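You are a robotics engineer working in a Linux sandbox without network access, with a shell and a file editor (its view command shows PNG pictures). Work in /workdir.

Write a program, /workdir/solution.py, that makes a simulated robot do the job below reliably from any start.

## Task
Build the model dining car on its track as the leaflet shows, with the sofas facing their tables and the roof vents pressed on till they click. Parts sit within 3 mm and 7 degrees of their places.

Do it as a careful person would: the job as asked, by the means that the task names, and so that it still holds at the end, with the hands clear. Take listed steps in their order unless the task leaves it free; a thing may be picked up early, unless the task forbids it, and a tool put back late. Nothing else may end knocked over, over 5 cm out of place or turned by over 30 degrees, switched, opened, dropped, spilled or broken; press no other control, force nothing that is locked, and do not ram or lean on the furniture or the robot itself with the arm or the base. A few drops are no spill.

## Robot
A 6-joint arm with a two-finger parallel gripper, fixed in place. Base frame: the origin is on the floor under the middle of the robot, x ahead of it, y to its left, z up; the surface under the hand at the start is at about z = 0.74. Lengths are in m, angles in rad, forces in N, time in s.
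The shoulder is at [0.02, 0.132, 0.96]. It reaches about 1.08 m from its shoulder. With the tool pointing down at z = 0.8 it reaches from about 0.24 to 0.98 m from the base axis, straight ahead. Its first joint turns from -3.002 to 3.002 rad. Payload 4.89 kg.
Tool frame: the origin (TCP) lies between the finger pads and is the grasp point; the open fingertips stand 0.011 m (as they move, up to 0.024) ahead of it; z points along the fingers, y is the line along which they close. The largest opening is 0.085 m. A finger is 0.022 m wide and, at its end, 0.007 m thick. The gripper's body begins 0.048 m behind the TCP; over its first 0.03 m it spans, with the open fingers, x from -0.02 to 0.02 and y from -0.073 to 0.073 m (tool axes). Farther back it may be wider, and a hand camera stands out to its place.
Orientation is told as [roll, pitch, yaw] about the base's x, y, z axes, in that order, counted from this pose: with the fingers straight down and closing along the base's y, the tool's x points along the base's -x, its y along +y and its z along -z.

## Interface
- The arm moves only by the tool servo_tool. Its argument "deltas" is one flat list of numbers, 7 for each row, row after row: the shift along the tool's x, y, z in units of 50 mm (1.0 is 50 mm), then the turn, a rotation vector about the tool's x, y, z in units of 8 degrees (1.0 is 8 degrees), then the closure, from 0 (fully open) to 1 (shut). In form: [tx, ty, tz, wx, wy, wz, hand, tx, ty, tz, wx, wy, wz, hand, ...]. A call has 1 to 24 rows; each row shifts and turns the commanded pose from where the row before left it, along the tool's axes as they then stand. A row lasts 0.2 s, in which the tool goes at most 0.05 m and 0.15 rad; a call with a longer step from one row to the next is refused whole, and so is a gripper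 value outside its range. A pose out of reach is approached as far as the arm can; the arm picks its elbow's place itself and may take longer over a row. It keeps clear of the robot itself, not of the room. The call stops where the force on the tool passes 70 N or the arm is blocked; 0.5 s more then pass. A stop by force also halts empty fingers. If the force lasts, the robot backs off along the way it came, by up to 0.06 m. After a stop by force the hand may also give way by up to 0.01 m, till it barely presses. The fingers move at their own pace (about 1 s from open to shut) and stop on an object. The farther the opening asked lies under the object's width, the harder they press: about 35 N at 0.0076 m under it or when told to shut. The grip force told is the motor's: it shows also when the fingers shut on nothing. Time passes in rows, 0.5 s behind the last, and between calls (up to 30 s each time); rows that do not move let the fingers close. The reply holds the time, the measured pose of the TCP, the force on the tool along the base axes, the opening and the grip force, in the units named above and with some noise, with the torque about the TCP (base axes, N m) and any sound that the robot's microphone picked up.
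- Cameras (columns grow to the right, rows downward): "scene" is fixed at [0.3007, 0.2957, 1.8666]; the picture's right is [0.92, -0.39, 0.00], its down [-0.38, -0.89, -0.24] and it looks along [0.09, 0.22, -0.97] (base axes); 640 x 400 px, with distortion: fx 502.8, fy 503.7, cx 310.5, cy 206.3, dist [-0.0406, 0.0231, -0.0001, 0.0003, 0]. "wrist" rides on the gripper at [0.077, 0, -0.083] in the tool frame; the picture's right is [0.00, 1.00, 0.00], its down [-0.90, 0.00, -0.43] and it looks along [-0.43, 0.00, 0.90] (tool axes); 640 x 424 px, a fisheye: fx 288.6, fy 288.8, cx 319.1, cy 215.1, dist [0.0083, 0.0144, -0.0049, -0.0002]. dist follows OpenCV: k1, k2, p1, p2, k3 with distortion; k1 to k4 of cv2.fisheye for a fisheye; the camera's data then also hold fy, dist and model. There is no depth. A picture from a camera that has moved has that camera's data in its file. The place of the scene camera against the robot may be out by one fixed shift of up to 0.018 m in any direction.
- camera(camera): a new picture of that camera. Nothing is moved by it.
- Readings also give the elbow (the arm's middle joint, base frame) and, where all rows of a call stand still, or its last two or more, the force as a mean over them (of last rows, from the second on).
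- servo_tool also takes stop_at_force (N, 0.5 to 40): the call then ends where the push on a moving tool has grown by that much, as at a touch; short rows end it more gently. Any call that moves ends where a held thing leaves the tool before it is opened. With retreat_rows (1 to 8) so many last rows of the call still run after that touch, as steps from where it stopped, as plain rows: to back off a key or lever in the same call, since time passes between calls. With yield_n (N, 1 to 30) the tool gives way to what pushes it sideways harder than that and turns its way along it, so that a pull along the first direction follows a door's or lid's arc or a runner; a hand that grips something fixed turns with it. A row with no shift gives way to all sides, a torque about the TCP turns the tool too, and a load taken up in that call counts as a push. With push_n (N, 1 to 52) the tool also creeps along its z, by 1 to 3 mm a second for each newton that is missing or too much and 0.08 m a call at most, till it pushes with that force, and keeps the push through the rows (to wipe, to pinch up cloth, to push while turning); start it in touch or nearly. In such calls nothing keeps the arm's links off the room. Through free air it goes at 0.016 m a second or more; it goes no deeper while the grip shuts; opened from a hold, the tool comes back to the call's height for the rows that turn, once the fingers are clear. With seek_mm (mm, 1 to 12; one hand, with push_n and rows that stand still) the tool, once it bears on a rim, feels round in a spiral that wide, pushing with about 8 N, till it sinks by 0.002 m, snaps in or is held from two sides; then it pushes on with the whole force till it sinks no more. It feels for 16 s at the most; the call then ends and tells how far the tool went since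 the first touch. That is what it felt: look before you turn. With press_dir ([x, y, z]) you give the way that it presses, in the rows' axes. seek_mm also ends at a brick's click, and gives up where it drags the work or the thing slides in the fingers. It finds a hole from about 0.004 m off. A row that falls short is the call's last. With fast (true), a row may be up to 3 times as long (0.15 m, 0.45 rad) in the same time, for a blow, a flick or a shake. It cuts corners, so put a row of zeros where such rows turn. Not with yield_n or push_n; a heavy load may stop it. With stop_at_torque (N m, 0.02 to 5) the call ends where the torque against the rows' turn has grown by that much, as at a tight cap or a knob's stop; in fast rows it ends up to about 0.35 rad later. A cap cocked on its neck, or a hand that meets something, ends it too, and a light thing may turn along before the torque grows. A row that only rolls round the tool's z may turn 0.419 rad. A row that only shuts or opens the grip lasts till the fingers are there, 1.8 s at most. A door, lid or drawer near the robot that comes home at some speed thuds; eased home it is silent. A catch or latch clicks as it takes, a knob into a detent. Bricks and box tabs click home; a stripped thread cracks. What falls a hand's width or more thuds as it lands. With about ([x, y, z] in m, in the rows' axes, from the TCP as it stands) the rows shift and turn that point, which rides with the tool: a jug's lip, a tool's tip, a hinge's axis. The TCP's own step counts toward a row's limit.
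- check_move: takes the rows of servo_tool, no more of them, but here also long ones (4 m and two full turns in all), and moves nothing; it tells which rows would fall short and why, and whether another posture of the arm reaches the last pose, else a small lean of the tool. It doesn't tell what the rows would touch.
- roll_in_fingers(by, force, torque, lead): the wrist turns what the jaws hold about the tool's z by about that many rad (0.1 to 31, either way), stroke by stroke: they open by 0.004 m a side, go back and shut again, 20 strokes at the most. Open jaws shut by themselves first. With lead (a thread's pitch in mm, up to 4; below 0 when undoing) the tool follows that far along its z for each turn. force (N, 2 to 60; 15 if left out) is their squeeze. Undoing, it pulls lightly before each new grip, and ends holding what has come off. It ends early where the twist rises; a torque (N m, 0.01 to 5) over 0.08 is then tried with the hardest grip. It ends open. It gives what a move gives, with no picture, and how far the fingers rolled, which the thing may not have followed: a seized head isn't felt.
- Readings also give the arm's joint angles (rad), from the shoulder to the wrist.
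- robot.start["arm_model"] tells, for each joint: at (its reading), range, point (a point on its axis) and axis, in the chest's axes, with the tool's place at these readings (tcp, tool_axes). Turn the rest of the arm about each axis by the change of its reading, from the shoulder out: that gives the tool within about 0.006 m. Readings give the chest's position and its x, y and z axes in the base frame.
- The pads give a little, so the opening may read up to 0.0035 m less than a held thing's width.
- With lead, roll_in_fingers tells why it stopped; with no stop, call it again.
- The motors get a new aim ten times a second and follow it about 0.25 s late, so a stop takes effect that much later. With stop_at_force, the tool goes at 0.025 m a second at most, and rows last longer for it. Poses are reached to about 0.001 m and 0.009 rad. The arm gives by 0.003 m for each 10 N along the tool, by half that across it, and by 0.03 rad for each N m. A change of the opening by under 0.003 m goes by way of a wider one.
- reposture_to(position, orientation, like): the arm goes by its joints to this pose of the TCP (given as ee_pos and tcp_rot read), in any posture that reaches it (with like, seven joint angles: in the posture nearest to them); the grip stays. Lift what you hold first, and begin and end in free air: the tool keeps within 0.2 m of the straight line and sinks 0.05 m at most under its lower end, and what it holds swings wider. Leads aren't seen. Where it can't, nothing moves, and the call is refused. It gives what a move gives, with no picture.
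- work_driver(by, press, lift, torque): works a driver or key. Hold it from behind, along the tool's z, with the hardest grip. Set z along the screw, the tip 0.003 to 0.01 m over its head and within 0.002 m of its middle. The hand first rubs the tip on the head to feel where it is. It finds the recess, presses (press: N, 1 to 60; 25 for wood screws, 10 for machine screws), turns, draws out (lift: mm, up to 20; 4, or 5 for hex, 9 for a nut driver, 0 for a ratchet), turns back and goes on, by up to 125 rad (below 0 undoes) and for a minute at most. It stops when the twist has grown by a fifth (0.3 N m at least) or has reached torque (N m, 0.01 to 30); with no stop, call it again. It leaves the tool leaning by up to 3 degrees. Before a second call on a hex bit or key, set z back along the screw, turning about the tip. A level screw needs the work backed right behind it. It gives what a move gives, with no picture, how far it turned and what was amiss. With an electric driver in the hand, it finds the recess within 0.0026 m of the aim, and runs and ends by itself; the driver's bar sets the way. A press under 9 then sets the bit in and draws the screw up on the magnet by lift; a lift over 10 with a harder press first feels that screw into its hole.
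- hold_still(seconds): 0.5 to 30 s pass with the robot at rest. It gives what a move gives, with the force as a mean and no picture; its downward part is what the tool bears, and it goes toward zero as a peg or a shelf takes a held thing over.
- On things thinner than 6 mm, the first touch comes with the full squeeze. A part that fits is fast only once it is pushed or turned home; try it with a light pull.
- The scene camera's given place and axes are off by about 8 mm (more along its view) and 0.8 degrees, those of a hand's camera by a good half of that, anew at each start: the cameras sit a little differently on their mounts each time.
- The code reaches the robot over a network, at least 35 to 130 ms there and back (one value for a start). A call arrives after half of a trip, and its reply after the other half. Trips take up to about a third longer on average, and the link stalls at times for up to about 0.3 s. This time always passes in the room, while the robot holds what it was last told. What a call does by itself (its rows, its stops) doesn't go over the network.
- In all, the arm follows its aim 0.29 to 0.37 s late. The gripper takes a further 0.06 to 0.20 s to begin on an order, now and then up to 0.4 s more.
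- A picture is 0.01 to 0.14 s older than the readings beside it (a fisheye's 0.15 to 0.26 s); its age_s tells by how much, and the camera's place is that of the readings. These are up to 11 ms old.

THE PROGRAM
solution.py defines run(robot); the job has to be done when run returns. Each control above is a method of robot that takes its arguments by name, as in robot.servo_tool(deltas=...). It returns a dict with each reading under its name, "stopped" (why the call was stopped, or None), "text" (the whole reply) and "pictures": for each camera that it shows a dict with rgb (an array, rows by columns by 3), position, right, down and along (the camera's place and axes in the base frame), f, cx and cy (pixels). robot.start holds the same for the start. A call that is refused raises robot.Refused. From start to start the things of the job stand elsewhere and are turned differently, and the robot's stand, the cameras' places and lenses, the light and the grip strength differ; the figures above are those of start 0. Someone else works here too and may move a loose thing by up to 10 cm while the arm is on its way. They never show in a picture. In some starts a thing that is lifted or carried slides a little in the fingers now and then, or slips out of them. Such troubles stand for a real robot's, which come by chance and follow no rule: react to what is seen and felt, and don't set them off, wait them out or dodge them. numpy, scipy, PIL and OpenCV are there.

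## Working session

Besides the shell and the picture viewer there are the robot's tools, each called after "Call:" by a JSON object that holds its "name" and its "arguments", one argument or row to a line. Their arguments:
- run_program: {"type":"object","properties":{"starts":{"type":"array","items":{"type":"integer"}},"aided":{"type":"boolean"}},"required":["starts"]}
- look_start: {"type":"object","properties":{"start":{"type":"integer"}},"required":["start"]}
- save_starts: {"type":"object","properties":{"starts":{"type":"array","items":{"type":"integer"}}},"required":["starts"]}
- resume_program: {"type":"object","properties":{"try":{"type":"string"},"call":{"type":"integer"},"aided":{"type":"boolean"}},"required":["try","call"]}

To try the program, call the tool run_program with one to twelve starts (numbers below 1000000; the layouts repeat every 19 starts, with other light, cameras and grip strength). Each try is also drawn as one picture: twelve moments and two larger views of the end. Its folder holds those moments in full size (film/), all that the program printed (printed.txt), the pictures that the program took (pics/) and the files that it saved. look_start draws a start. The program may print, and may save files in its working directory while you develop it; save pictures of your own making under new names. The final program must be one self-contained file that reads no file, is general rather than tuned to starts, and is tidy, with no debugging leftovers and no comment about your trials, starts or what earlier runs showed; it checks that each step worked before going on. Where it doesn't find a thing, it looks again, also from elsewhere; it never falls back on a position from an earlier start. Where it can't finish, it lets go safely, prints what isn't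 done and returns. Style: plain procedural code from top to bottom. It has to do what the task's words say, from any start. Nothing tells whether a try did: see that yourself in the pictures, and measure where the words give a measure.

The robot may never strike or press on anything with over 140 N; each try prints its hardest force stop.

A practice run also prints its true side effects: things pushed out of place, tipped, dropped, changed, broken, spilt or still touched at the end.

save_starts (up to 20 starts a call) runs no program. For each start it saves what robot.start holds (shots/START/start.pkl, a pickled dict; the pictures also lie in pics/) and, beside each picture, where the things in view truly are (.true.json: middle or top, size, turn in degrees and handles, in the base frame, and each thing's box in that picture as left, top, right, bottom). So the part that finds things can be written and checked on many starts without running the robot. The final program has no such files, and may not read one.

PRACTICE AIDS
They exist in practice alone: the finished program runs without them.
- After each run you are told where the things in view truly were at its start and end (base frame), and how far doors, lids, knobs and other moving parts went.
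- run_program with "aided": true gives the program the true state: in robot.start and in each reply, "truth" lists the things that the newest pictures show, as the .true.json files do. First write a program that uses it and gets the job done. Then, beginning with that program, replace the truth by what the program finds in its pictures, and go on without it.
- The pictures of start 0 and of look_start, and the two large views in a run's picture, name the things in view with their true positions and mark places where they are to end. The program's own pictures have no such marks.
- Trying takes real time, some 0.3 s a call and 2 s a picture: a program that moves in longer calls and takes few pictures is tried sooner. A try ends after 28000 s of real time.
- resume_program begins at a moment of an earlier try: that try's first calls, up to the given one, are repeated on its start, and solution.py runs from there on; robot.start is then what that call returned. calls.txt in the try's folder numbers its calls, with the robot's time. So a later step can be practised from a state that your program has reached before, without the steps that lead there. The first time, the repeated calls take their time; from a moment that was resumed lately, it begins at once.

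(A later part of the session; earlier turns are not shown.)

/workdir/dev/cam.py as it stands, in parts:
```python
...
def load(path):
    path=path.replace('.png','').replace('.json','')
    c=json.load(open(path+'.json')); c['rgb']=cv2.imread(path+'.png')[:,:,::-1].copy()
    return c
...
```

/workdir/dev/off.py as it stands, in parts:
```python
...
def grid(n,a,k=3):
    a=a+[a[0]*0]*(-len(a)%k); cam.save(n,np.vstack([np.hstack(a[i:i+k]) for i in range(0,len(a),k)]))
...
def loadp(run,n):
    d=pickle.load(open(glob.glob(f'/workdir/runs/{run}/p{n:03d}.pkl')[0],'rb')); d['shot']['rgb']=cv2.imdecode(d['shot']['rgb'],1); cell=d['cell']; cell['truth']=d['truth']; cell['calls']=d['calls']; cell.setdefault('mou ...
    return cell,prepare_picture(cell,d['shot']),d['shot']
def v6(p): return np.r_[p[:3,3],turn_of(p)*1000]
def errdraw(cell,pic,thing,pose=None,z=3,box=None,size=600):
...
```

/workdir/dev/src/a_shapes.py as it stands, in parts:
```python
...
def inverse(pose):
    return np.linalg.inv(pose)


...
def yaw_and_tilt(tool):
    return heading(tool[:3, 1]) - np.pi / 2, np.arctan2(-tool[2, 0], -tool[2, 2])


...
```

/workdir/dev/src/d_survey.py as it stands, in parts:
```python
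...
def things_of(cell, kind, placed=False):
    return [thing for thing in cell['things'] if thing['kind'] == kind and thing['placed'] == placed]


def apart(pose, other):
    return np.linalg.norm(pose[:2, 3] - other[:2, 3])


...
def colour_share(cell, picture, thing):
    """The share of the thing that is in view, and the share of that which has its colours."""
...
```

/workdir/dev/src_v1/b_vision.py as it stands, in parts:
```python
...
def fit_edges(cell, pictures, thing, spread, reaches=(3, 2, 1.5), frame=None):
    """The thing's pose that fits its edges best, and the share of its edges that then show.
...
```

View /tmp/a.png

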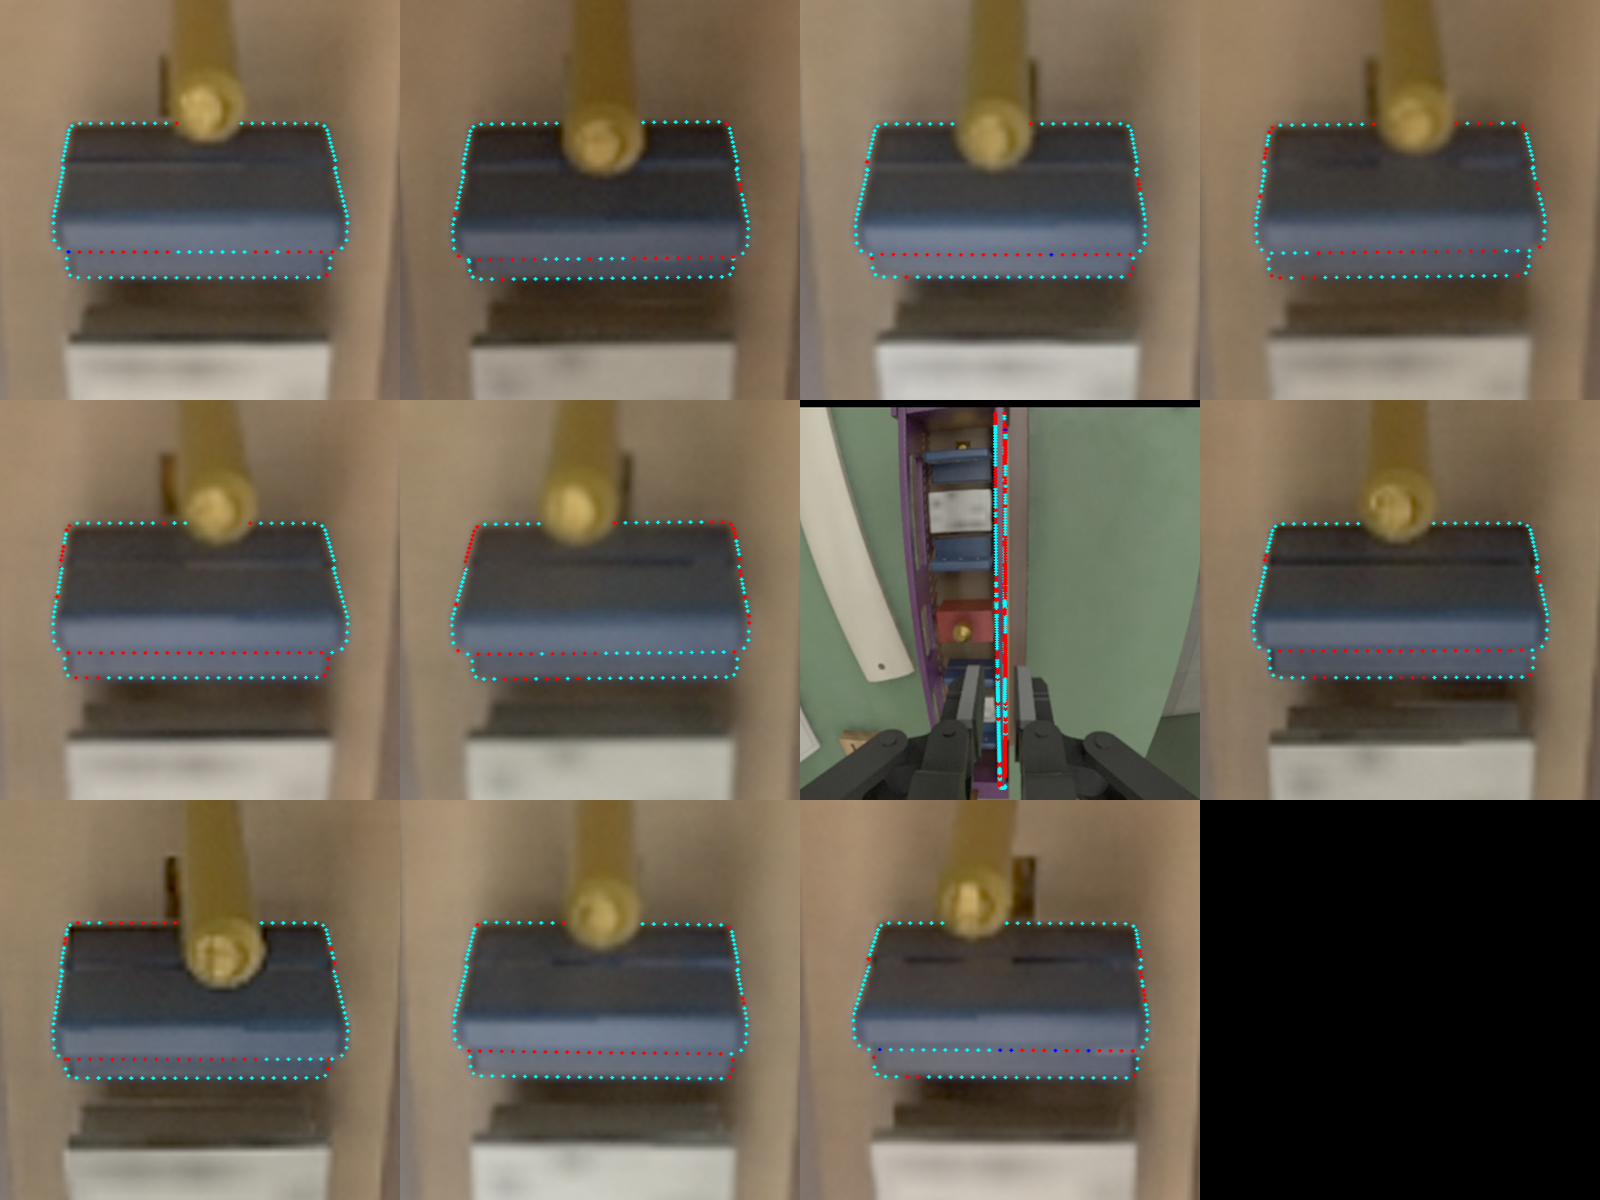

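```bash
cd /workdir/runs; sed -n '/step 12/,$p' 019_start4/log.txt | cut -c1-200 | head -90; sed -n '/step 10/,$p' 019_start10/log.txt | cut -c1-200 | head -150
```

```text
[314 718s] ===== step 12 wall (0, 23.55, 53, 0) real 1028
[317 723s] car p066 floor [-0.11 -1.26  0.52] end [ 0.42 -0.38  5.94]
[320 732s] car p067 floor [ 0.16  1.01 -0.47] end [-0.48 -0.8   0.82]
[323 737s] p068 [ 290.  802.  938. -110.] 1.2s
[323 737s] found wall [288.63 801.9  746.55 138.56] tilt 0 TRUE d [ 0.4  1.1 -0.3] yaw -42.0 tilt 0
[323 737s] grip of 20 0.1s ('fit', [-221.0, -0.0], 0, 4, 15, array([ 0.  ,  0.  , 55.19]), 'cost 1.3', 'stretch 728')
[327 746s] MISHAP wall it could not be taken (next t15) tool [288.75 802.31 827.9  -41.57] line g
[331 756s] car p070 floor [-0.14 -1.04  0.29] end [0.02 0.06 0.68]
[334 764s] car p071 floor [ 0.26  0.96 -0.96] end [-0.13 -0.06  1.85]
[342 785s] p075 [325. 807. 975.  -1.] 1.7s
[342 785s] p075 [325. 807. 975.  -1.] 1.5s
[342 785s] p075 [325. 807. 975.  -1.] 1.3s
[342 785s] LOCATE p072-075 50s [288.63 801.9  746.55 -41.44] -> (array([289.17, 802.17, 745.74, -41.43]), 'tilt 1', np.float64(1.3240516703520977), 'TRUE d [0.1 1.  0.5] yaw -42.0 tilt 0')
[342 785s] found wall [289.17 802.17 745.74 -41.43] tilt 1 TRUE d [0.1 1.  0.5] yaw -42.0 tilt 0
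[342 785s] grip of 20 0.2s ('fit', [-221.0, -0.0], 0, 4, 15, array([ 0.  ,  0.  , 55.19]), 'cost 1.3', 'stretch 725')
[348 820s] pick p076 gap 3.5 F [-0.05  0.16  0.04] [0.2  0.   0.67 0.   0.74 0.  ] TRUE d [0.3 1.2 0.5] yaw -42.0 tilt 0
[350 825s] in hand p077 [ 0.    0.41  0.    0.54 -0.13 -0.65] gap 3.5  TRUE d [ 0.48 -1.09  0.02] tilt 0
[350 825s] car p077 floor [-0.01 -0.55  1.11]
[351 828s]      [ 0.4  -4.85 60.59 -0.46  1.39  2.49] F [-0.19  0.02 -0.36] M [0.   0.01 0.  ] 
[352 831s]      [-0.23 -5.61 49.49 -1.46 -2.61  4.49] F [ 0.07  0.35 -0.6 ] M [ 0.01 -0.12  0.  ] stop
[353 833s]      [ 0.47 -5.4  53.9  -1.46  1.39  2.49] F [ 0.14  0.07 -0.14] M [-0.02  0.01  0.03] 
[353 833s] level wall [ 0.    0.   -0.51 -0.   -0.    0.  ]
[354 834s] hover [-0.09 -0.27 51.7   0.54  0.39 -6.51] TRUE d [-0.   0.8 -0. ] yaw -45.0 tilt 0
[355 836s]      [-0.02 -0.34 51.7   0.54  0.39 -6.51] F [ 0.13  0.02 -0.25] M [0.01 0.04 0.  ] 
[356 839s]      [-0.16 -0.2  47.5   0.54  0.39 -6.51] F [-0.13 -0.1  -0.4 ] M [-0.01  0.01 -0.02] 
[357 842s]      [ 0.05 -0.83 43.3   0.54  0.39 -4.51] F [ 0.14  0.52 -0.13] M [-0.01  0.    0.01] 
[358 845s]      [-0.16  0.09 23.6   0.54  0.39 -6.51] F [-0.16  0.19 -0.25] M [0.01 0.02 0.  ] 
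[359 848s]      [-0.3   0.09  9.9   0.54  0.39 -6.51] F [ 0.22  0.08 -0.23] M [0.04 0.02 0.  ] 
[360 851s]      [ 0.85 -0.2   0.1   0.53 -2.61 -4.51] F [0.57 1.84 0.5 ] M [ 0.06 -0.09  0.01] stop
[360 851s] lower -> 0.10
[363 855s] car p078 floor [0.01 0.02 0.35]
[363 855s] CHECK p078 wall True vs seat [ 0.93 -0.57  3.01] TRUE d [ 0.5  0.7 -0.3] yaw -45.0 tilt 0
[363 855s] ===== step 13 wall (0, -23.55, 53, 0) real 1218
[367 865s] car p079 floor [-0.13 -0.67  1.  ] end [-0.01  0.5   0.68]
[370 874s] car p080 floor [ 0.07  1.43 -3.13] end [0.53 0.58 7.95]
[373 879s] p081 [ 322.  839.  938. -111.] 0.8s
[373 879s] found wall [321.74 838.99 746.55 138.61] tilt 0 TRUE d [ 0.3  1.  -0.3] yaw -42.0 tilt 0
[373 879s] grip of 20 0.1s ('fit', [-221.0, -0.0], 0, 4, 15, array([ 0.  ,  0.  , 55.19]), 'cost 1.3', 'stretch 773')
[380 894s] pick p082 gap 3.6 F [ 0.21  0.02 -0.12] [-0.65  0.    0.06  0.    1.99  0.  ] TRUE d [ 0.1  0.8 -0.3] yaw -42.0 tilt 0
[383 901s] in hand p083 [ 0.   -0.16  0.    1.28 -0.07 -2.73] gap 3.6  TRUE d [-0.3  -0.75  0.26] tilt 0
[383 901s] car p083 floor [-0.07 -0.73  2.14]
[384 903s]      [ 0.06  5.3  59.8   1.29  0.08  0.87] F [ 0.12  0.32 -0.39] M [ 0.02 -0.01 -0.01] 
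[385 907s]      [-0.22  5.44 49.6   1.29  0.08  2.87] F [-0.57  0.14  1.2 ] M [ 0.01 -0.03  0.  ] stop
[386 908s]      [-0.08  5.44 53.1   1.29  0.08  2.87] F [ 0.08 -0.21  0.04] M [-0.01 -0.02 -0.01] 
[386 908s] level wall [-0.   0.  -0.4  0.   0.   0. ]
[387 910s] hover [ 0.06  0.06 52.7   1.29  0.08  2.87] TRUE d [ 0.3  0.6 -1. ] yaw -45.0 tilt 0
[388 911s]      [ 0.06  0.06 52.7   1.29  0.08  2.87] F [ 0.14  0.06 -0.09] M [-0.02 -0.02  0.  ] 
[389 914s]      [-0.22 -0.08 48.2   1.29  0.08  0.87] F [-0.02 -0.16 -0.62] M [ 0.05 -0.01 -0.02] 
[390 917s]      [-0.51  0.06 44.3   1.29  0.08  0.87] F [-0.12  0.16 -0.3 ] M [-0.01 -0.04  0.01] 
[391 920s]      [-0.15  0.28 24.2   1.29  0.07 -6.13] F [-0.16  0.43 -0.18] M [0.01 0.02 0.06] 
[392 923s]      [-0.61 -0.14  9.3   1.28 -1.93 -5.13] F [-0.3   0.53  0.  ] M [-0.   -0.03  0.07] 
[393 927s]      [-0.82 -0.14  0.11  1.33  7.07 -5.13] F [-0.71  0.14  0.  ] M [-0.01 -0.01  0.05] stop
[393 927s] lower -> 0.11
[396 930s] car p084 floor [-0.1  -0.24 -2.28]
[396 930s] CHECK p084 wall False vs seat [-2.51 -0.6  -1.85] TRUE d [ 1.5 -0.8 -0.3] yaw -45.0 tilt 0
[396 930s] CRASH Traceback (most recent call last):
  File "solution.py", line 1501, in try_part
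    try: return _try(cell, kind, place)
                ~~~~^^^^^^^^^^^^^^^^^^^
  File "solution.py", line 1358, in try_part
    raise Mishap('it does not seem to sit right')
<run_path>.Mishap: it does not seem to sit right

During handling of the above exception, another exception occurred:

Traceback (most recent call last):
  File "solution.py", line 1466, in run
    if RESUME is None: return _run(robot)
                              ~~~~^^^^^^^
  File "solution.py", line 1408, in run
    install(cell, kind, place)
    ~~~~~~~^^^^^^^^^^^^^^^^^^^
  File "solution.py", line 1481, in g
    r = f(cell, *a, **k)
  File "solution.py", line 1364, in install
    if thing := try_part(cell, kind, place):
                ~~~~~~~~^^^^^^^^^^^^^^^^^^^
  File "solution.py", line 1502, in try_part
    except Mishap as e: LOG('MISHAP', kind, e, '(next t%02d)' % (_D['tries'] + 1), 'tool', _xya(cell['tool']), 'line', _tb.extract_tb(e.__traceback__)[2].name); raise
                                                                                                                       ~~~~~~~~~~~~~~~~~~~~~~~~~~~~~~~^^^
IndexError: list index out of range

[396 930s] fix [ 3.7   0.67 -5.05  0.16  0.24 -6.26] [-0.05 -0.59  0.  ] [ 76.85  -0.16 -83.16] table 740.55 real 1300
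    bogie [514.4  426.07 761.55 -44.67] 1.64 True
    bogie [355.05 583.41 761.55 -44.64] 1.54 True
    counter [435.18 504.61 793.55 -44.55] 1.89 True
    empty_rack [305.71 820.34 740.55 138.58] 1.91 True
    end [531.39 407.25 793.55 135.89] 1.82 True
    end [336.69 601.44 793.55 -44.03] 1.83 True
    floor [433.97 504.26 783.55 -44.72] 1.68 True
[224 498s] ===== step 10 end (137.5, 0, 53, 3.141592653589793) real 739
[227 505s] p053 [ 678.  302.  862. -156.] 1.3s
[227 505s] found end [ 677.83  302.5   740.65 -101.85] tilt 0 TRUE d [-0.2 -0.5 -0.6] yaw 78.0 tilt 0
[227 505s] grip of 12 0.1s ('fit', [-102.0, -0.0], 0, 58, 69, array([ 0.  ,  0.  , 49.24]), 'cost 2.0', 'stretch 579')
[233 520s] pick p054 gap 58.3 F [ 0.09 -0.06  0.  ] [0.66 0.   0.91 0.   0.01 0.  ] TRUE d [ 0.  -1.5 -0.6] yaw 78.0 tilt 0
[236 528s] in hand p055 [-0.83  0.23  0.03  0.   -3.68 -0.44] gap 58.3  TRUE d [ 0.1  -1.47  0.66] tilt 0
[236 528s] car p055 floor [ 0.    0.63 -0.66]
[237 531s] hover [ 0.23 -0.28 77.37  3.   -3.67  1.63] TRUE d [-0.8 -0.4 -1. ] yaw 135.0 tilt 0
[238 532s]      [ 0.23 -0.28 77.37  3.   -3.67  1.63] F [ 0.03  0.16 -0.23] M [0.02 0.02 0.01] 
[239 535s]      [ 0.16 -0.06 73.77  3.   -3.67  1.63] F [ 0.03  0.09 -0.32] M [0.01 0.01 0.  ] 
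[240 538s]      [ 0.09  0.15 69.67  3.   -3.67  1.63] F [-0.07  0.3  -0.44] M [-0.01 -0.01  0.02] 
[241 540s]      [ 0.45 -0.35 64.77  3.   -3.67  1.63] F [-0.06 -0.15 -0.43] M [-0.01  0.01 -0.03] 
[242 544s]      [ 1.16 -1.47 44.57  3.   -3.67  1.63] F [-0.01  0.2  -0.37] M [ 0.    0.   -0.01] 
[243 547s]      [ 0.1  -1.13 23.97  3.   -3.67  1.63] F [ 0.07 -0.17 -0.5 ] M [-0.    0.01  0.03] 
[244 549s]      [-0.47 -0.28  9.67  3.   -3.67  1.63] F [ 0.08  0.18 -0.41] M [-0.01 -0.    0.01] 
[245 553s]      [ 0.17 -0.82 -0.24  2.   -3.67  1.64] F [-0.13 -0.85  0.7 ] M [-0.01 -0.01 -0.02] stop
[245 553s] lower -> -0.24
[248 557s] car p056 floor [0.06 0.31 1.16] bogie [ 0.12  0.   -0.02]
[248 557s] CHECK p056 end True vs seat [ 0.32 -0.31  0.11] TRUE d [-0.6 -0.  -0.6] yaw 135.0 tilt 0
[248 557s] ===== step 11 end (-137.5, 0, 53, 0) real 828
[252 565s] p057 [ 658.   78.  863. -173.] 1.4s
[252 565s] found end [657.11  78.56 740.65 -12.72] tilt 0 TRUE d [-0.1 -1.  -0.6] yaw 168.0 tilt 0
[252 565s] grip of 12 0.0s ('fit', [-13.0, 0.0], 0, 58, 69, array([ 0.  ,  0.  , 49.24]), 'cost 0.1', 'stretch 492')
[260 579s] pick p058 gap 57.8 F [ 0.1  -0.16  0.07] [-0.    0.    0.51  0.   -0.    0.  ] TRUE d [-0.3  0.1 -0.6] yaw 168.0 tilt 0
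[263 588s] in hand p059 [-0.25  0.23  0.03 -0.04 -2.77  0.37] gap 57.8  TRUE d [-0.14  0.81  0.64] tilt 0
[263 588s] car p059 floor [-0.16 -0.67  2.01]
[265 593s] hover [-0.01 -0.19 76.97 -1.97  4.22  5.07] TRUE d [-0.1 -0.1 -0.6] yaw -45.0 tilt 0
[266 594s]      [-0.01 -0.19 76.97 -1.97  4.22  5.07] F [ 0.05  0.04 -0.35] M [-0.03 -0.01  0.  ] 
[267 597s]      [ 0.13 -0.05 72.57 -1.97  4.22  5.07] F [-0.06 -0.   -0.56] M [-0.01 -0.04  0.02] 
[268 600s]      [-0.09  0.02 69.07 -1.97  4.22  5.07] F [ 0.15  0.04 -0.37] M [-0.02 -0.01  0.  ] 
[269 603s]      [-0.15 -0.19 64.47 -1.97  4.22  5.07] F [-0.21 -0.17 -0.38] M [-0.    0.03  0.01] 
[270 606s]      [-0.29 -0.48 44.27 -1.97  4.22  5.07] F [ 0.01  0.   -0.35] M [ 0.01 -0.01  0.02] 
[271 609s]      [ 0.06 -0.12 24.67 -1.97  4.22  5.07] F [-0.01  0.16 -0.7 ] M [ 0.01  0.   -0.  ] 
[272 612s]      [ 0.06 -0.54  8.27 -1.97  4.22  5.07] F [ 0.03 -0.2  -0.41] M [-0.04  0.02  0.01] 
[273 615s]      [ 0.27  0.38 -0.13 -1.97  4.22  5.07] F [-0.63 -0.36  0.6 ] M [-0.   -0.   -0.03] stop
[273 615s] lower -> -0.13
[276 619s] car p060 floor [-0.11  0.06 -1.09] bogie [ 0.04 -0.01  0.09]
[276 619s] CHECK p060 end True vs seat [0.18 0.28 3.56] TRUE d [-0.6  0.3 -0.6] yaw -45.0 tilt 0
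[276 619s] ===== step 12 wall (0, 23.55, 53, 0) real 918
[280 629s] car p061 floor [ 0.23 -0.1   0.52] end [0.29 0.04 4.89]
[283 637s] car p062 floor [-0.05  0.93  0.95] end [ 0.1  -0.71  0.36]
[285 641s] p063 [ 212.  723.  937. -106.] 2.1s
[285 641s] found wall [212.08 722.11 746.65 138.36] tilt 0 TRUE d [-0.1 -0.1 -0.5] yaw -41.0 tilt 0
[285 641s] grip of 20 0.1s ('fit', [-222.0, -0.0], 0, 4, 15, array([ 0.  ,  0.  , 55.19]), 'cost 1.2', 'stretch 631')
[291 655s] pick p064 gap 3.8 F [ 0.21 -0.04  0.04] [ 0.27  0.   -0.04 -0.   -5.    0.  ] TRUE d [-0.2 -0.3 -0.5] yaw -42.0 tilt 0
[294 661s] in hand p065 [-0.    0.36  0.   -0.06 -0.08  2.62] gap 3.8  TRUE d [-0.02 -0.28  0.78] tilt 0
[294 661s] car p065 floor [ 0.13 -0.35 -0.5 ]
[295 664s]      [-0.35 -6.04 60.3   2.95  4.08 -2.34] F [ 0.2  -0.06 -0.44] M [ 0.    0.   -0.01] 
[296 667s]      [ 0.68 -5.54 50.1   2.96  2.08 -4.34] F [ 0.28  0.28 -0.6 ] M [ 0.03 -0.03 -0.01] stop
[297 668s]      [ 0.62 -5.4  54.3   2.95  3.08 -3.34] F [-0.27 -0.27 -0.51] M [-0.02 -0.01  0.  ] 
[297 668s] level wall [-0.   0.   0.1  0.   0.  -0. ]
[298 670s] hover [ 0.    0.09 52.1  -0.02 -3.93  6.65] TRUE d [-0.2 -0.6 -0.6] yaw -45.0 tilt 0
[299 672s]      [ 0.07  0.02 52.1  -0.02 -3.93  4.65] F [ 0.13  0.08 -0.23] M [-0.01 -0.   -0.06] 
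[300 674s]      [-0.46 -0.97 48.8  -0.03 -1.93  4.65] F [0.06 0.3  0.41] M [ 0.01  0.03 -0.06] 
[301 677s]      [-0.35 -0.69 44.1  -0.02 -3.93  4.65] F [-0.11  0.32 -0.32] M [-0.04 -0.02 -0.06] 
[302 680s]      [-0.21 -0.54 23.8  -0.02 -3.93  4.65] F [ 0.19 -0.01 -0.34] M [ 0.   -0.01 -0.04] 
[303 683s]      [-0.14 -0.33  9.4  -0.02 -3.93  4.65] F [-0.02  0.06 -0.45] M [-0.03 -0.01 -0.03] 
[304 686s]      [-0.29 -0.12  0.1  -0.04  0.07  4.65] F [-0.14 -0.   -0.2 ] M [-0.04 -0.03  0.  ] stop
[304 686s] lower -> 0.10
[307 690s] car p066 floor [-0.06  0.13  1.06]
[307 690s] CHECK p066 wall True vs seat [-1.6  -0.27  2.84] TRUE d [ 1.1 -1.4 -0.5] yaw -45.0 tilt 0
[307 690s] ===== step 13 wall (0, -23.55, 53, 0) real 1025
[311 700s] car p067 floor [ 0.13 -0.4   1.18] end [ 0.4  -0.63 -5.1 ]
[314 709s] car p068 floor [-0.17  0.76 -0.11] end [ 0.36 -0.46 -5.33]
[317 714s] p069 [ 246.  759.  938. -108.] 1.2s
[317 714s] found wall [245.5  759.39 746.65 138.39] tilt 0 TRUE d [-0.5 -0.4 -0.5] yaw -41.0 tilt 0
[317 714s] grip of 20 0.2s ('fit', [-222.0, -0.0], 0, 4, 15, array([ 0.  ,  0.  , 55.19]), 'cost 1.3', 'stretch 675')
[323 727s] pick p070 gap 3.5 F [0.16 0.03 0.05] [-0.47  0.    0.16  0.    4.    0.  ] TRUE d [ 0.3 -0.6 -0.5] yaw -42.0 tilt 0
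[326 734s] in hand p071 [-0.    0.38  0.   -0.05  0.03  2.72] gap 3.5  TRUE d [0.57 0.1  0.35] tilt 0
[326 734s] car p071
[327 736s]      [-0.27  5.87 60.3  -0.06 -1.03  3.17] F [-0.02 -0.59 -0.54] M [-0.02 -0.01  0.  ] 
[328 740s]      [-0.55  5.9  50.   -2.06 -1.03  3.17] F [0.14 0.42 0.6 ] M [ 0.01 -0.01  0.02] stop
[329 741s]      [-0.48  5.8  54.   -0.06 -1.03  3.17] F [-0.24  0.18 -0.15] M [-0.03  0.01  0.  ] 
[329 741s] level wall [-0.  0. -0. -0. -0. -0.]
[330 742s] hover [-0.35 -0.28 51.5  -0.06 -1.03  3.17] TRUE d [-0.2 -0.6 -0.9] yaw -45.0 tilt 0
[331 744s]      [-0.35 -0.28 51.5  -0.06 -1.03  3.17] F [-0.25 -0.19 -0.3 ] M [-0.01  0.01  0.  ] 
[332 747s]      [ 0.08  0.32 47.   -2.06 -1.03  1.17] F [ 0.05 -0.43 -0.35] M [-0.08  0.01 -0.04] 
[333 750s]      [ 0.08  0.03 42.9  -2.06 -1.03  1.17] F [ 0.04 -0.21 -0.1 ] M [-0.04 -0.02  0.  ] 
[334 753s]      [-0.63 -0.42 23.7  -0.06 -1.03  3.17] F [ 0.06  0.07 -0.37] M [ 0.01 -0.01 -0.01] 
[335 756s]      [ 0.36 -0.42  9.3  -0.06 -1.03  3.17] F [ 0.23  0.2  -0.28] M [ 0.03 -0.03 -0.04] 
[336 759s]      [-0.92  0.   -0.2  -0.06 -1.03  1.17] F [-0.49  0.07 -0.1 ] M [-0.04 -0.01 -0.06] stop
[336 759s] lower -> -0.20
[339 763s] car p072 floor [ 0.04 -0.36  0.69]
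[339 763s] CHECK p072 wall True vs seat [-0.51  0.53 -3.21] TRUE d [-0.6 -0.2 -0.5] yaw -45.0 tilt 0
[339 763s] ===== step 14 roof (0, 0, 103, 0) real 1147
[342 770s] p073 [ 441.  513.  950. -131.] 2.2s
[342 770s] found roof [441.1  513.31 740.65 134.01] tilt 0 TRUE d [-0.1 -0.3 -0. ] yaw -46.0 tilt 0
[342 770s] grip of 20 0.3s ('fit', [-46.0, 0.0], 0, 58, 69, array([ 0.  ,  0.  , 21.24]), 'cost 1.5', 'stretch 527')
[349 785s] pick p074 gap 58.0 F [-0.04 -0.11  1.61] [ 0.84  0.    0.41  0.   -2.    0.  ] TRUE d [-0.5 -0.1 -0. ] yaw -46.0 tilt 0
[351 789s] in hand p075 [ 0.    0.1  -0.04 -0.07 -0.78  0.18] gap 58.0  TRUE d [ 0.5  -0.68  1.05] tilt 0
[351 789s] car p075
[352 792s] hover [-0.22  0.15 27.63 -0.07  2.78  0.13] TRUE d [-0.5  0.3 -0.7] yaw -45.0 tilt 0
[353 794s]      [-0.22  0.15 27.73 -0.07  2.78  2.13] F [-0.07 -0.16 -1.16] M [ 0.03 -0.03 -0.02] 
[354 796s]      [ 0.7   0.93 23.93 -0.07  2.78  0.13] F [-0.05 -0.12 -1.05] M [ 0.02  0.04 -0.03] 
[355 799s]      [ 0.21 -0.16 19.43 -1.07  2.78  2.13] F [ 0.16  0.09 -1.06] M [0.01 0.02 0.01] 
[356 802s]      [ 0.49  0.53 15.54 -2.07  2.78  0.12] F [ 0.01 -0.42 -1.05] M [ 0.01  0.03 -0.05] 
[357 804s]      [ 0.77  0.53  9.04 -2.07  2.78  0.12] F [-1.22 -0.07 -0.94] M [-0.01 -0.01 -0.01] 
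[358 806s]      [ 0.77  0.57  8.93 -0.07  2.78  0.13] F [-0.33  0.08 -1.04] M [0.02 0.02 0.01] 
[359 809s]      [ 0.96  0.39  0.24 -2.07  0.78  0.12] F [-0.    0.57  0.6 ] M [-0.04 -0.07  0.01] stop
[359 809s] lower -> 0.24
[362 812s] car p076 floor [ 0.03  0.04 -0.23]
[362 812s] CHECK p076 roof True vs seat [1.1  0.57 1.19] TRUE d [-0.2 -0.3 -1. ] yaw -45.0 tilt 0
[362 812s] ===== step 15 vent (137.5, 0, 118, 0) real 1232
[365 818s] p077 [ 574.  375.  848. -147.] 1.1s
[365 818s] found vent [574.01 375.62 740.65  -5.32] tilt 0 TRUE d [-1.  -0.6 -1.1] yaw -151.0 tilt 0
[365 818s] grip of 24 0.4s ('fit', [-35.0, 0.0], 0, 17, 28, array([ 0.  ,  0.  , 26.72]), 'cost 1.0', 'stretch 525')
[371 831s] pick p078 gap 17.0 F [-0.03 -0.09  0.19] [ 0.03  0.   -0.67  0.   -2.    0.  ] TRUE d [-1.1 -0.6 -0.1] yaw -151.0 tilt 0
[373 836s] in hand p079 [ 0.01  0.03  0.   -0.02 -0.02 -0.  ] gap 17.0  TRUE d [ 0.1  -0.88  1.07] tilt 1
[373 836s] car p079 floor [0.57 0.1  0.42]
[374 839s] hover [ 0.01  0.1  12.2   2.99 -1.98  2.13] TRUE d [ 0.  -0.8 -0.3] yaw -160.0 tilt 1
[375 840s]      [ 0.01  0.1  12.2   2.99 -1.98  2.13] F [ 0.15 -0.16 -0.03] M [-0.    0.01  0.01] 
[376 844s] SOUND snap
[376 844s]      [ 0.08  0.29  0.4   1.99 -1.98  2.12] F [-0.21 -0.92  0.1 ] M [-0.11 -0.02 -0.03] stop
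[376 844s] lower -> 0.40
[376 844s] lower -> 1.00
[378 848s] ===== step 16 vent (-137.5, 0, 118, 0) real 1274
[382 855s] p080 [ 445.  108.  847. -166.] 1.4s
[382 855s] found vent [446.47 108.99 740.65   3.1 ] tilt 0 TRUE d [-145.5  388.   117.9] yaw -160.0 tilt 0
[382 855s] grip of 24 0.1s ('fit', [3.0, 0.0], 0, 17, 28, array([ 0.  ,  0.  , 26.72]), 'cost 0.1', 'stretch 283')
[389 868s] pick p081 gap 17.0 F [ 0.07 -0.13  0.11] [ 0.18  0.    0.63  0.   -3.    0.  ] TRUE d [-145.6  388.1  117.9] yaw -160.0 tilt 0
[392 876s] in hand p082 [ 0.23  0.08  0.01 -0.05  0.22  0.  ] gap 17.0  TRUE d [-275.15    2.07   20.13] tilt 0
[392 876s] car p082 floor [-0.01 -0.28  1.38] bogie [-0.28 -0.03 -0.96]
[394 880s] hover [ 0.11 -0.41 11.99  0.04 -2.78 -2.86] TRUE d [-195.3  193.7  -12.1] yaw -160.0 tilt 0
[395 882s]      [ 0.11 -0.41 11.99  0.04 -2.78 -2.86] F [-0.04 -0.06 -0.16] M [-0.02  0.01 -0.01] 
[396 884s]      [-0.46  0.58  5.99  0.04 -2.78 -2.86] F [ 1.2   0.36 -1.1 ] M [-0.01 -0.01 -0.02] stop
[397 886s]      [-0.6   0.58  6.29  0.04 -2.78 -2.86] F [-0.1  -0.06 -0.21] M [-0.02  0.01  0.01] 
[398 888s] SOUND snap
[398 888s]      [-0.11  0.45  0.79 -1.96 -2.78 -2.86] F [-0.    0.42 -0.  ] M [-0.04  0.01 -0.01] stop
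[398 888s] lower -> 0.79
[398 888s] lower -> 1.00
[401 894s] fix [-0.51 -0.52  7.9  -8.06 -7.75  4.8 ] [0.45 0.33 0.  ] [ 76.88  -0.12 -83.12] table 740.65 real 1326
    bogie [320.93 479.06 761.65 -45.15] 1.57 True
    bogie [478.63 320.49 761.65 -45.2 ] 1.73 True
    counter [399.73 399.74 793.65 134.77] 1.90 True
    empty_rack [229.17 740.67 740.65 138.39] 1.68 True
    end [496.44 303.11 793.65 134.55] 1.76 True
    end [302.52 496.86 793.65 -45.78] 1.73 True
    floor [399.11 400.42 783.65 134.87] 1.67 True
    leaflet [558.8  531.73 740.65 -42.4 ] 0.95 True
    roof [399.37 399.9  843.65 134.76] 1.81 True
    sofa [330.71 470.03 793.65 -45.54] 1.92 True
    sofa [367.2  433.36 793.65 134.39] 1.86 True
    sofa [431.81 367.86 793.65 -45.56] 1.80 True
    sofa [468.79 330.64 793.65 134.48] 1.78 True
    table [348.51 451.09 793.65 134.7 ] 1.72 True
    table [449.77 348.71 793.65 134.64] 1.73 True
    track [399.84 399.75 740.65 -45.15] 1.38 True
    vent [496.11 302.97 858.65 134.87] 1.71 True
    vent [302.04 497.82 858.65 134.79] 1.78 True
    wall [416.17 416.46 793.65 -45.2 ] 1.68 True
```

```bash
cd /workdir/dev; cat > t5.py <<'E'
exec(open('/workdir/dev/off.py').read())
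import re
for run in ['019_start10','019_start4','019_start2','019_start3','019_start7','019_start18']:
    s=pickle.load(open(f'/workdir/runs/{run}/s02.pkl','rb')); N=s['n']
    c0=pickle.load(open(f'/workdir/runs/{run}/s00.pkl','rb'))['cell']
    pics=[]
    for n in range(3,N+1):
        cell,pic,_=loadp(run,n); pic['n']=n; pics.append(pic)
    fix0=c0['camera fix'].copy(); tr=c0['track']
    # all pictures up to step 2 with the track in view
    c0['things']=[tr]
    spread=(20,20,20,0,0,0.1,10,10,10,0.03,0.03,0.03)
    good=[]
    for p in pics:
        pose,q=fit_edges(c0,[p],tr,(2,2,0,0,0,0.02))
        d=v6(inverse(tr['pose'])@pose); t=inverse(tr['pose'])@p['tool']
        if q>0.6: good.append(p); print('   ',p['n'],'%.2f'%q,d[[0,1,5]],t[:3,3].round(),np.degrees(yaw_and_tilt(t)).round())
    pose,q=fit_edges(c0,good,tr,spread)
    print(run,'q %.2f'%q,'track',v6(inverse(tr['pose'])@pose),'fix change in tool frame',v6(c0['mount']@c0['camera fix']@inverse(c0['mount']@fix0)))
    print([l.strip()[:80] for l in open(f'/workdir/runs/{run}/log.txt') if 'in hand' in l and ('gap 3.' in l or 'gap 58' in l or 'gap 57' in l)])
E
python t5.py
```

```text
    3 0.97 [-0.04 -0.05  0.36] [-11.  -4. 124.] [80. -0.]
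    4 0.88 [ 0.04 -0.41 -0.2 ] [-16. -36. 119.] [80. 17.]
    5 0.88 [-0.11 -0.09 -0.48] [ -3.  47. 111.] [ 80. -29.]
    6 0.93 [ 0.01  0.18 -0.42] [-12.  -3. 124.] [-200.    0.]
    7 0.87 [-0.    0.03 -0.53] [-12.  -4. 124.] [-131.    0.]
    8 0.88 [0.23 0.16 1.04] [-12.  -5. 124.] [-0.  0.]
    9 0.92 [-0.06  0.05  0.31] [-13.  -5. 124.] [-69.   0.]
    10 0.97 [ 0.57 -0.18  0.28] [  -1. -100.  305.] [90.  0.]
    11 0.79 [-0.46 -2.77 -0.56] [  0. 169. 304.] [-270.   -0.]
    12 0.80 [-0.05 -0.72 12.2 ] [-362.  121.  202.] [-242.    0.]
    13 0.94 [-0.02  1.17  0.99] [ 304. -105.  129.] [57. -0.]
    14 0.67 [-0.88  0.74  7.24] [ 303. -106.   61.] [-241.   -0.]
    16 0.76 [-0.21  0.6  -1.84] [111.  -0. 106.] [-180.   -0.]
    17 0.89 [ 0.31 -1.54 -6.08] [-207. -143.  128.] [-244.    0.]
    18 0.85 [ 0.26 -1.93  0.44] [-208. -143.   61.] [-188.    0.]
    20 0.60 [ 0.09 -0.01  1.18] [-112.    1.  108.] [0. 0.]
019_start10 q 0.83 track [-0.02  0.04  0.06 -0.    0.    2.75] fix change in tool frame [ 0.01  0.02 -0.03  0.17  0.07 -2.72]
['[80 186s] in hand p023 [0.19 0.09 0.04 0.01 0.02 1.24] gap 57.9  TRUE d [-0.07 -', '[236 528s] in hand p055 [-0.83  0.23  0.03  0.   -3.68 -0.44] gap 58.3  TRUE d [', '[263 588s] in hand p059 [-0.25  0.23  0.03 -0.04 -2.77  0.37] gap 57.8  TRUE d [', '[294 661s] in hand p065 [-0.    0.36  0.   -0.06 -0.08  2.62] gap 3.8  TRUE d [-', '[326 734s] in hand p071 [-0.    0.38  0.   -0.05  0.03  2.72] gap 3.5  TRUE d [0', '[351 789s] in hand p075 [ 0.    0.1  -0.04 -0.07 -0.78  0.18] gap 58.0  TRUE d [']
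    3 0.98 [-0.01 -0.03  0.31] [  4.   1. 124.] [82.  0.]
    4 0.97 [-0.11 -0.12  0.83] [ -1. -31. 121.] [82. 17.]
    5 0.86 [ 0.11 -0.19 -1.02] [ 11.  50. 112.] [ 82. -29.]
    6 0.96 [-0.05  0.08 -0.23] [  4.  -2. 125.] [-198.    0.]
    7 0.89 [ 0.01  0.08 -1.31] [  5.  -2. 124.] [-129.    0.]
    8 0.89 [0.06 0.05 1.11] [  5.  -1. 125.] [2. 0.]
    9 0.93 [0.01 0.1  0.18] [  5.  -1. 124.] [-67.   0.]
    10 0.97 [ 0.06 -0.23  0.34] [  -0. -101.  303.] [-265.    0.]
    11 0.83 [ 1.19 -0.4  -0.24] [  1. 134. 305.] [-267.   -0.]
    12 0.85 [ 1.06  0.09 -1.23] [-314.  131.  202.] [-246.   -0.]
    13 0.98 [-0.42 -1.52  0.51] [242. -20. 127.] [73.  0.]
    14 0.85 [-1.03 -1.64  1.9 ] [241. -21.  59.] [-237.   -0.]
    16 0.77 [ 0.04 -0.62 -1.8 ] [112.  -1. 108.] [-180.    0.]
    17 0.92 [-0.9   1.16 -4.62] [-232. -179.  128.] [-240.   -0.]
    18 0.85 [-1.19 -0.73  0.53] [-233. -178.   60.] [-204.   -0.]
    20 0.69 [-0.21  1.    1.58] [-111.   -1.  112.] [-0. -0.]
019_start4 q 0.89 track [ 0.    0.02 -0.12 -0.   -0.   -6.21] fix change in tool frame [ 0.09 -0.15  0.19 -1.14 -1.07  5.9 ]
['[78 185s] in hand p023 [-0.02  0.15 -0.04 -0.13 -0.47  4.24] gap 58.1  TRUE d [-', '[256 560s] in hand p055 [ 0.16  0.23  0.02  0.16 -0.42 -1.23] gap 58.2  TRUE d [', '[301 687s] in hand p064 [ 0.22  0.26  0.02  0.16 -1.58 -0.77] gap 57.9  TRUE d [', '[350 825s] in hand p077 [ 0.    0.41  0.    0.54 -0.13 -0.65] gap 3.5  TRUE d [ ', '[383 901s] in hand p083 [ 0.   -0.16  0.    1.28 -0.07 -2.73] gap 3.6  TRUE d [-']
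    3 0.98 [0.1  0.05 0.28] [ -7.  -1. 126.] [79.  0.]
    4 0.96 [-0.01 -0.02 -0.02] [-13. -31. 120.] [79. 17.]
    5 0.86 [ 0.03 -0.07 -0.53] [  4.  49. 111.] [ 79. -29.]
    6 0.97 [-0.09 -0.07  0.1 ] [ -7.   1. 124.] [-201.    0.]
    7 0.92 [ 0.08 -0.09 -0.53] [ -8.   0. 124.] [-132.    0.]
    8 0.89 [-0.04  0.31  1.8 ] [ -7.  -1. 124.] [-1. -0.]
    9 0.94 [-0.08  0.03  0.87] [ -8.  -1. 124.] [-70.  -0.]
    10 0.97 [ 0.13  0.52 -0.73] [  -0. -100.  305.] [-270.   -0.]
    11 0.82 [ 0.26 -2.24  0.77] [ -1. 170. 303.] [-270.   -0.]
    12 0.76 [-0.28 -0.8   0.76] [-316.  116.  202.] [-247.   -0.]
    13 0.97 [-0.05 -0.34  0.08] [228.  27. 129.] [70. -0.]
    14 0.94 [-0.16 -0.19 -1.1 ] [227.  25.  60.] [-242.    0.]
    16 0.78 [-0.13  0.07 -1.1 ] [112.   1. 107.] [-180.   -0.]
    17 0.95 [-0.3  -0.4  -5.22] [-230. -151.  129.] [-244.    0.]
    18 0.90 [-0.28 -0.89  1.55] [-230. -151.   60.] [-174.    0.]
    19 0.61 [-0.01  0.3   1.44] [-112.    0.   72.] [0. 0.]
    20 0.64 [-0.13  0.24  1.81] [-113.   -0.  108.] [0. 0.]
019_start2 q 0.87 track [-0.02 -0.   -0.03 -0.   -0.   -1.15] fix change in tool frame [-0.09  0.06  0.06  0.33  0.74  1.2 ]
['[89 247s] in hand p028 [-0.27  0.12 -0.03  0.04 -0.48 -0.45] gap 58.1  TRUE d [ ']
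    3 0.98 [ 0.07 -0.03 -0.02] [  8.   2. 124.] [-270.   -0.]
    4 0.94 [0.   0.27 0.7 ] [  9. -30. 119.] [-270.   17.]
    5 0.89 [ 0.08  0.14 -1.18] [  8.  52. 111.] [-270.  -29.]
    6 0.93 [-0.16 -0.18 -0.38] [  9.   1. 124.] [-190.    0.]
    7 0.93 [ 0.11  0.2  -0.57] [ 11.   3. 124.] [-121.    0.]
    8 0.89 [-0.1  -0.02  0.81] [  8.   3. 124.] [10. -0.]
    9 0.92 [-0.01 -0.07  0.34] [  9.   3. 124.] [-59.  -0.]
    10 0.96 [0.16 0.68 0.71] [   0. -100.  305.] [-256.    0.]
    11 0.91 [ 0.89 -0.58  5.68] [-284.  149.  202.] [-242.   -0.]
    12 0.93 [-1.2  -0.59  1.74] [ 246. -141.  127.] [79.  0.]
    13 0.72 [-1.13 -2.07 -1.37] [ 245. -144.   60.] [56. -0.]
    15 0.61 [-0.27 -0.53 -1.49] [111.   1.  72.] [-180.   -0.]
    16 0.63 [-0.27 -0.19 -1.27] [110.   1.  73.] [-180.   -0.]
    17 0.61 [-0.31 -0.59 -0.93] [113.  -2.  75.] [-180.   -1.]
    18 0.61 [-0.26 -0.35 -1.44] [111.   1.  73.] [-180.   -0.]
    20 0.78 [-0.17 -0.39 -0.82] [112.  -1. 107.] [-180.    0.]
    21 0.91 [-0.17  1.76 -1.98] [-320.  -60.  128.] [-232.    0.]
    22 0.77 [-0.31  1.1  -4.51] [-322.  -61.   60.] [-252.   -0.]
    24 0.60 [0.15 0.82 2.2 ] [-112.   -1.  107.] [-0. -0.]
019_start3 q 0.80 track [-0.05  0.04 -0.   -0.   -0.   -5.09] fix change in tool frame [ 0.06 -0.07  0.1  -0.77  0.06  4.51]
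['[121 251s] in hand p027 [ 0.27  0.16  0.02 -0.14 -2.06 -0.82] gap 58.1  TRUE d [']
    3 0.99 [-0.25 -0.18  0.34] [ -2.   2. 126.] [83. -0.]
    4 0.98 [ 0.08  0.11 -0.55] [ -6. -29. 121.] [83. 17.]
    5 0.92 [0.05 0.04 0.03] [  4.  52. 112.] [ 83. -29.]
    6 0.98 [ 0.04  0.12 -0.98] [ -3.   3. 126.] [-197.   -0.]
    7 0.93 [-0.   -0.06  0.51] [ -2.   2. 126.] [-128.   -0.]
    8 0.93 [0.07 0.17 0.59] [ -1.   2. 126.] [ 3. -0.]
    9 0.96 [-0.02 -0.1   0.66] [ -2.   2. 125.] [-66.   0.]
    10 0.97 [0.49 0.1  0.22] [  -0. -100.  305.] [-265.    0.]
    11 0.86 [ 0.1  -0.13  0.17] [  2. 134. 304.] [-266.   -0.]
    12 0.79 [-0.28 -1.04 -5.88] [-336.  101.  202.] [-243.    0.]
    13 0.97 [-0.27 -0.03  2.81] [ 236. -129.  128.] [71. -0.]
    14 0.86 [-0.06 -1.48  1.03] [ 237. -130.   60.] [27. -0.]
    16 0.76 [-0.23  0.17 -0.93] [112.   0. 106.] [-180.    0.]
    17 0.92 [-0.03 -0.17 -5.29] [-256. -141.  128.] [-240.   -0.]
    18 0.72 [-0.03 -1.85 -2.16] [-255. -142.   59.] [-227.   -0.]
    20 0.63 [-0.22  0.45  1.38] [-112.   -1.  108.] [ 0. -0.]
019_start7 q 0.90 track [-0.02  0.03  0.01 -0.    0.   -0.27] fix change in tool frame [-0.07 -0.04  0.01 -0.33  0.42  0.1 ]
['[106 271s] in hand p028 [ 0.48  0.26 -0.02 -0.17 -1.58  2.13] gap 58.0  TRUE d [']
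    3 0.98 [ 0.22 -0.16  0.66] [ -2.   3. 123.] [87. -0.]
    4 0.95 [-0.01  0.21 -0.51] [ -4. -27. 120.] [87. 17.]
    5 0.85 [-0.09  0.13 -0.22] [  0.  54. 111.] [ 87. -29.]
    6 0.96 [-0.04 -0.17 -0.91] [ -3.   3. 124.] [-192.   -0.]
    7 0.90 [-0.01  0.09  0.69] [ -3.   4. 125.] [-124.    0.]
    8 0.88 [0.01 0.21 0.95] [ -3.   2. 123.] [7. 0.]
    9 0.91 [-0.03  0.06  0.71] [ -3.   2. 124.] [-62.  -0.]
    10 0.96 [ 0.4  -0.01  0.3 ] [   0. -100.  305.] [-260.    0.]
    11 0.82 [-0.14 -0.35 -0.47] [  5. 129. 306.] [-263.   -0.]
    12 0.86 [-0.07 -2.04  1.84] [-303.  130.  202.] [-243.   -0.]
    13 0.98 [-0.18  0.32  0.58] [269. -68. 130.] [74. -0.]
    14 0.78 [-0.83 -0.    2.12] [270. -70.  60.] [-236.    0.]
    16 0.74 [-0.02  0.5  -1.39] [111.  -0. 106.] [-180.   -0.]
    17 0.97 [-0.23 -0.41 -0.69] [-237.  -25.  127.] [-242.   -0.]
    18 0.93 [ 0.05 -0.24 -0.95] [-237.  -25.   60.] [-247.   -0.]
    20 0.69 [0.03 0.2  2.11] [-112.   -0.  105.] [0. 0.]
019_start18 q 0.88 track [ 0.    0.03  0.02 -0.    0.    1.36] fix change in tool frame [ 0.01  0.04 -0.03  0.35 -0.05 -1.12]
['[89 198s] in hand p023 [-0.03  0.2   0.    0.02 -0.71  2.39] gap 58.0  TRUE d [ ']
```

```bash
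cd /workdir/dev; cat > t6.py <<'E'
exec(open('/workdir/dev/off.py').read())
ims=[]
for run,n in [('019_start4',69),('019_start4',76),('019_start4',82),('019_start10',64),('019_start10',70)]:
    cell,pic,_=loadp(run,n)
    t=min(things_of(cell,'wall'),key=lambda t:apart(t['pose'],pic['tool']))
    for reaches in ((6,3,1.5),(3,2,1.5)):
        pose,q=fit_edges(cell,[pic],t,(0.1, 2, 0, 0, 0, 0.02),reaches,t['pose'])
        print(run,n,'%.2f'%q,v6(inverse(t['pose'])@pose),colour_share(cell,pic,t))
    ims.append(errdraw(cell,pic,t,pose,z=2.2,box=(320,130),size=600))
grid('/tmp/a.png',ims,3)
E
python t6.py
```

```text
019_start4 69 0.49 [-0.   -0.54 -0.   -0.   -0.   -5.  ] (0.34265734265734266, np.float64(0.9387755102040817))
019_start4 69 0.66 [ 0.   -0.13  0.    0.    0.   -0.29] (0.34265734265734266, np.float64(0.9387755102040817))
019_start4 76 0.72 [-0.   -0.3  -0.   -0.   -0.   -2.83] (0.34265734265734266, np.float64(0.8979591836734694))
019_start4 76 0.69 [-0.   -0.22  0.   -0.   -0.   -3.83] (0.34265734265734266, np.float64(0.8979591836734694))
019_start4 82 0.73 [-0.    0.24  0.    0.    0.   -0.77] (0.34265734265734266, np.float64(0.9387755102040817))
019_start4 82 0.73 [ 0.    0.23  0.    0.    0.   -0.7 ] (0.34265734265734266, np.float64(0.9387755102040817))
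019_start10 64 0.73 [ 0.    0.26  0.   -0.   -0.   -2.84] (0.4125874125874126, np.float64(0.8983050847457628))
019_start10 64 0.73 [ 0.    0.26  0.   -0.   -0.   -2.98] (0.4125874125874126, np.float64(0.8983050847457628))
019_start10 70 0.67 [ 0.    0.29  0.   -0.   -0.   -2.26] (0.4125874125874126, np.float64(0.847457627118644))
019_start10 70 0.69 [ 0.    0.29  0.   -0.   -0.   -2.27] (0.4125874125874126, np.float64(0.847457627118644))
```

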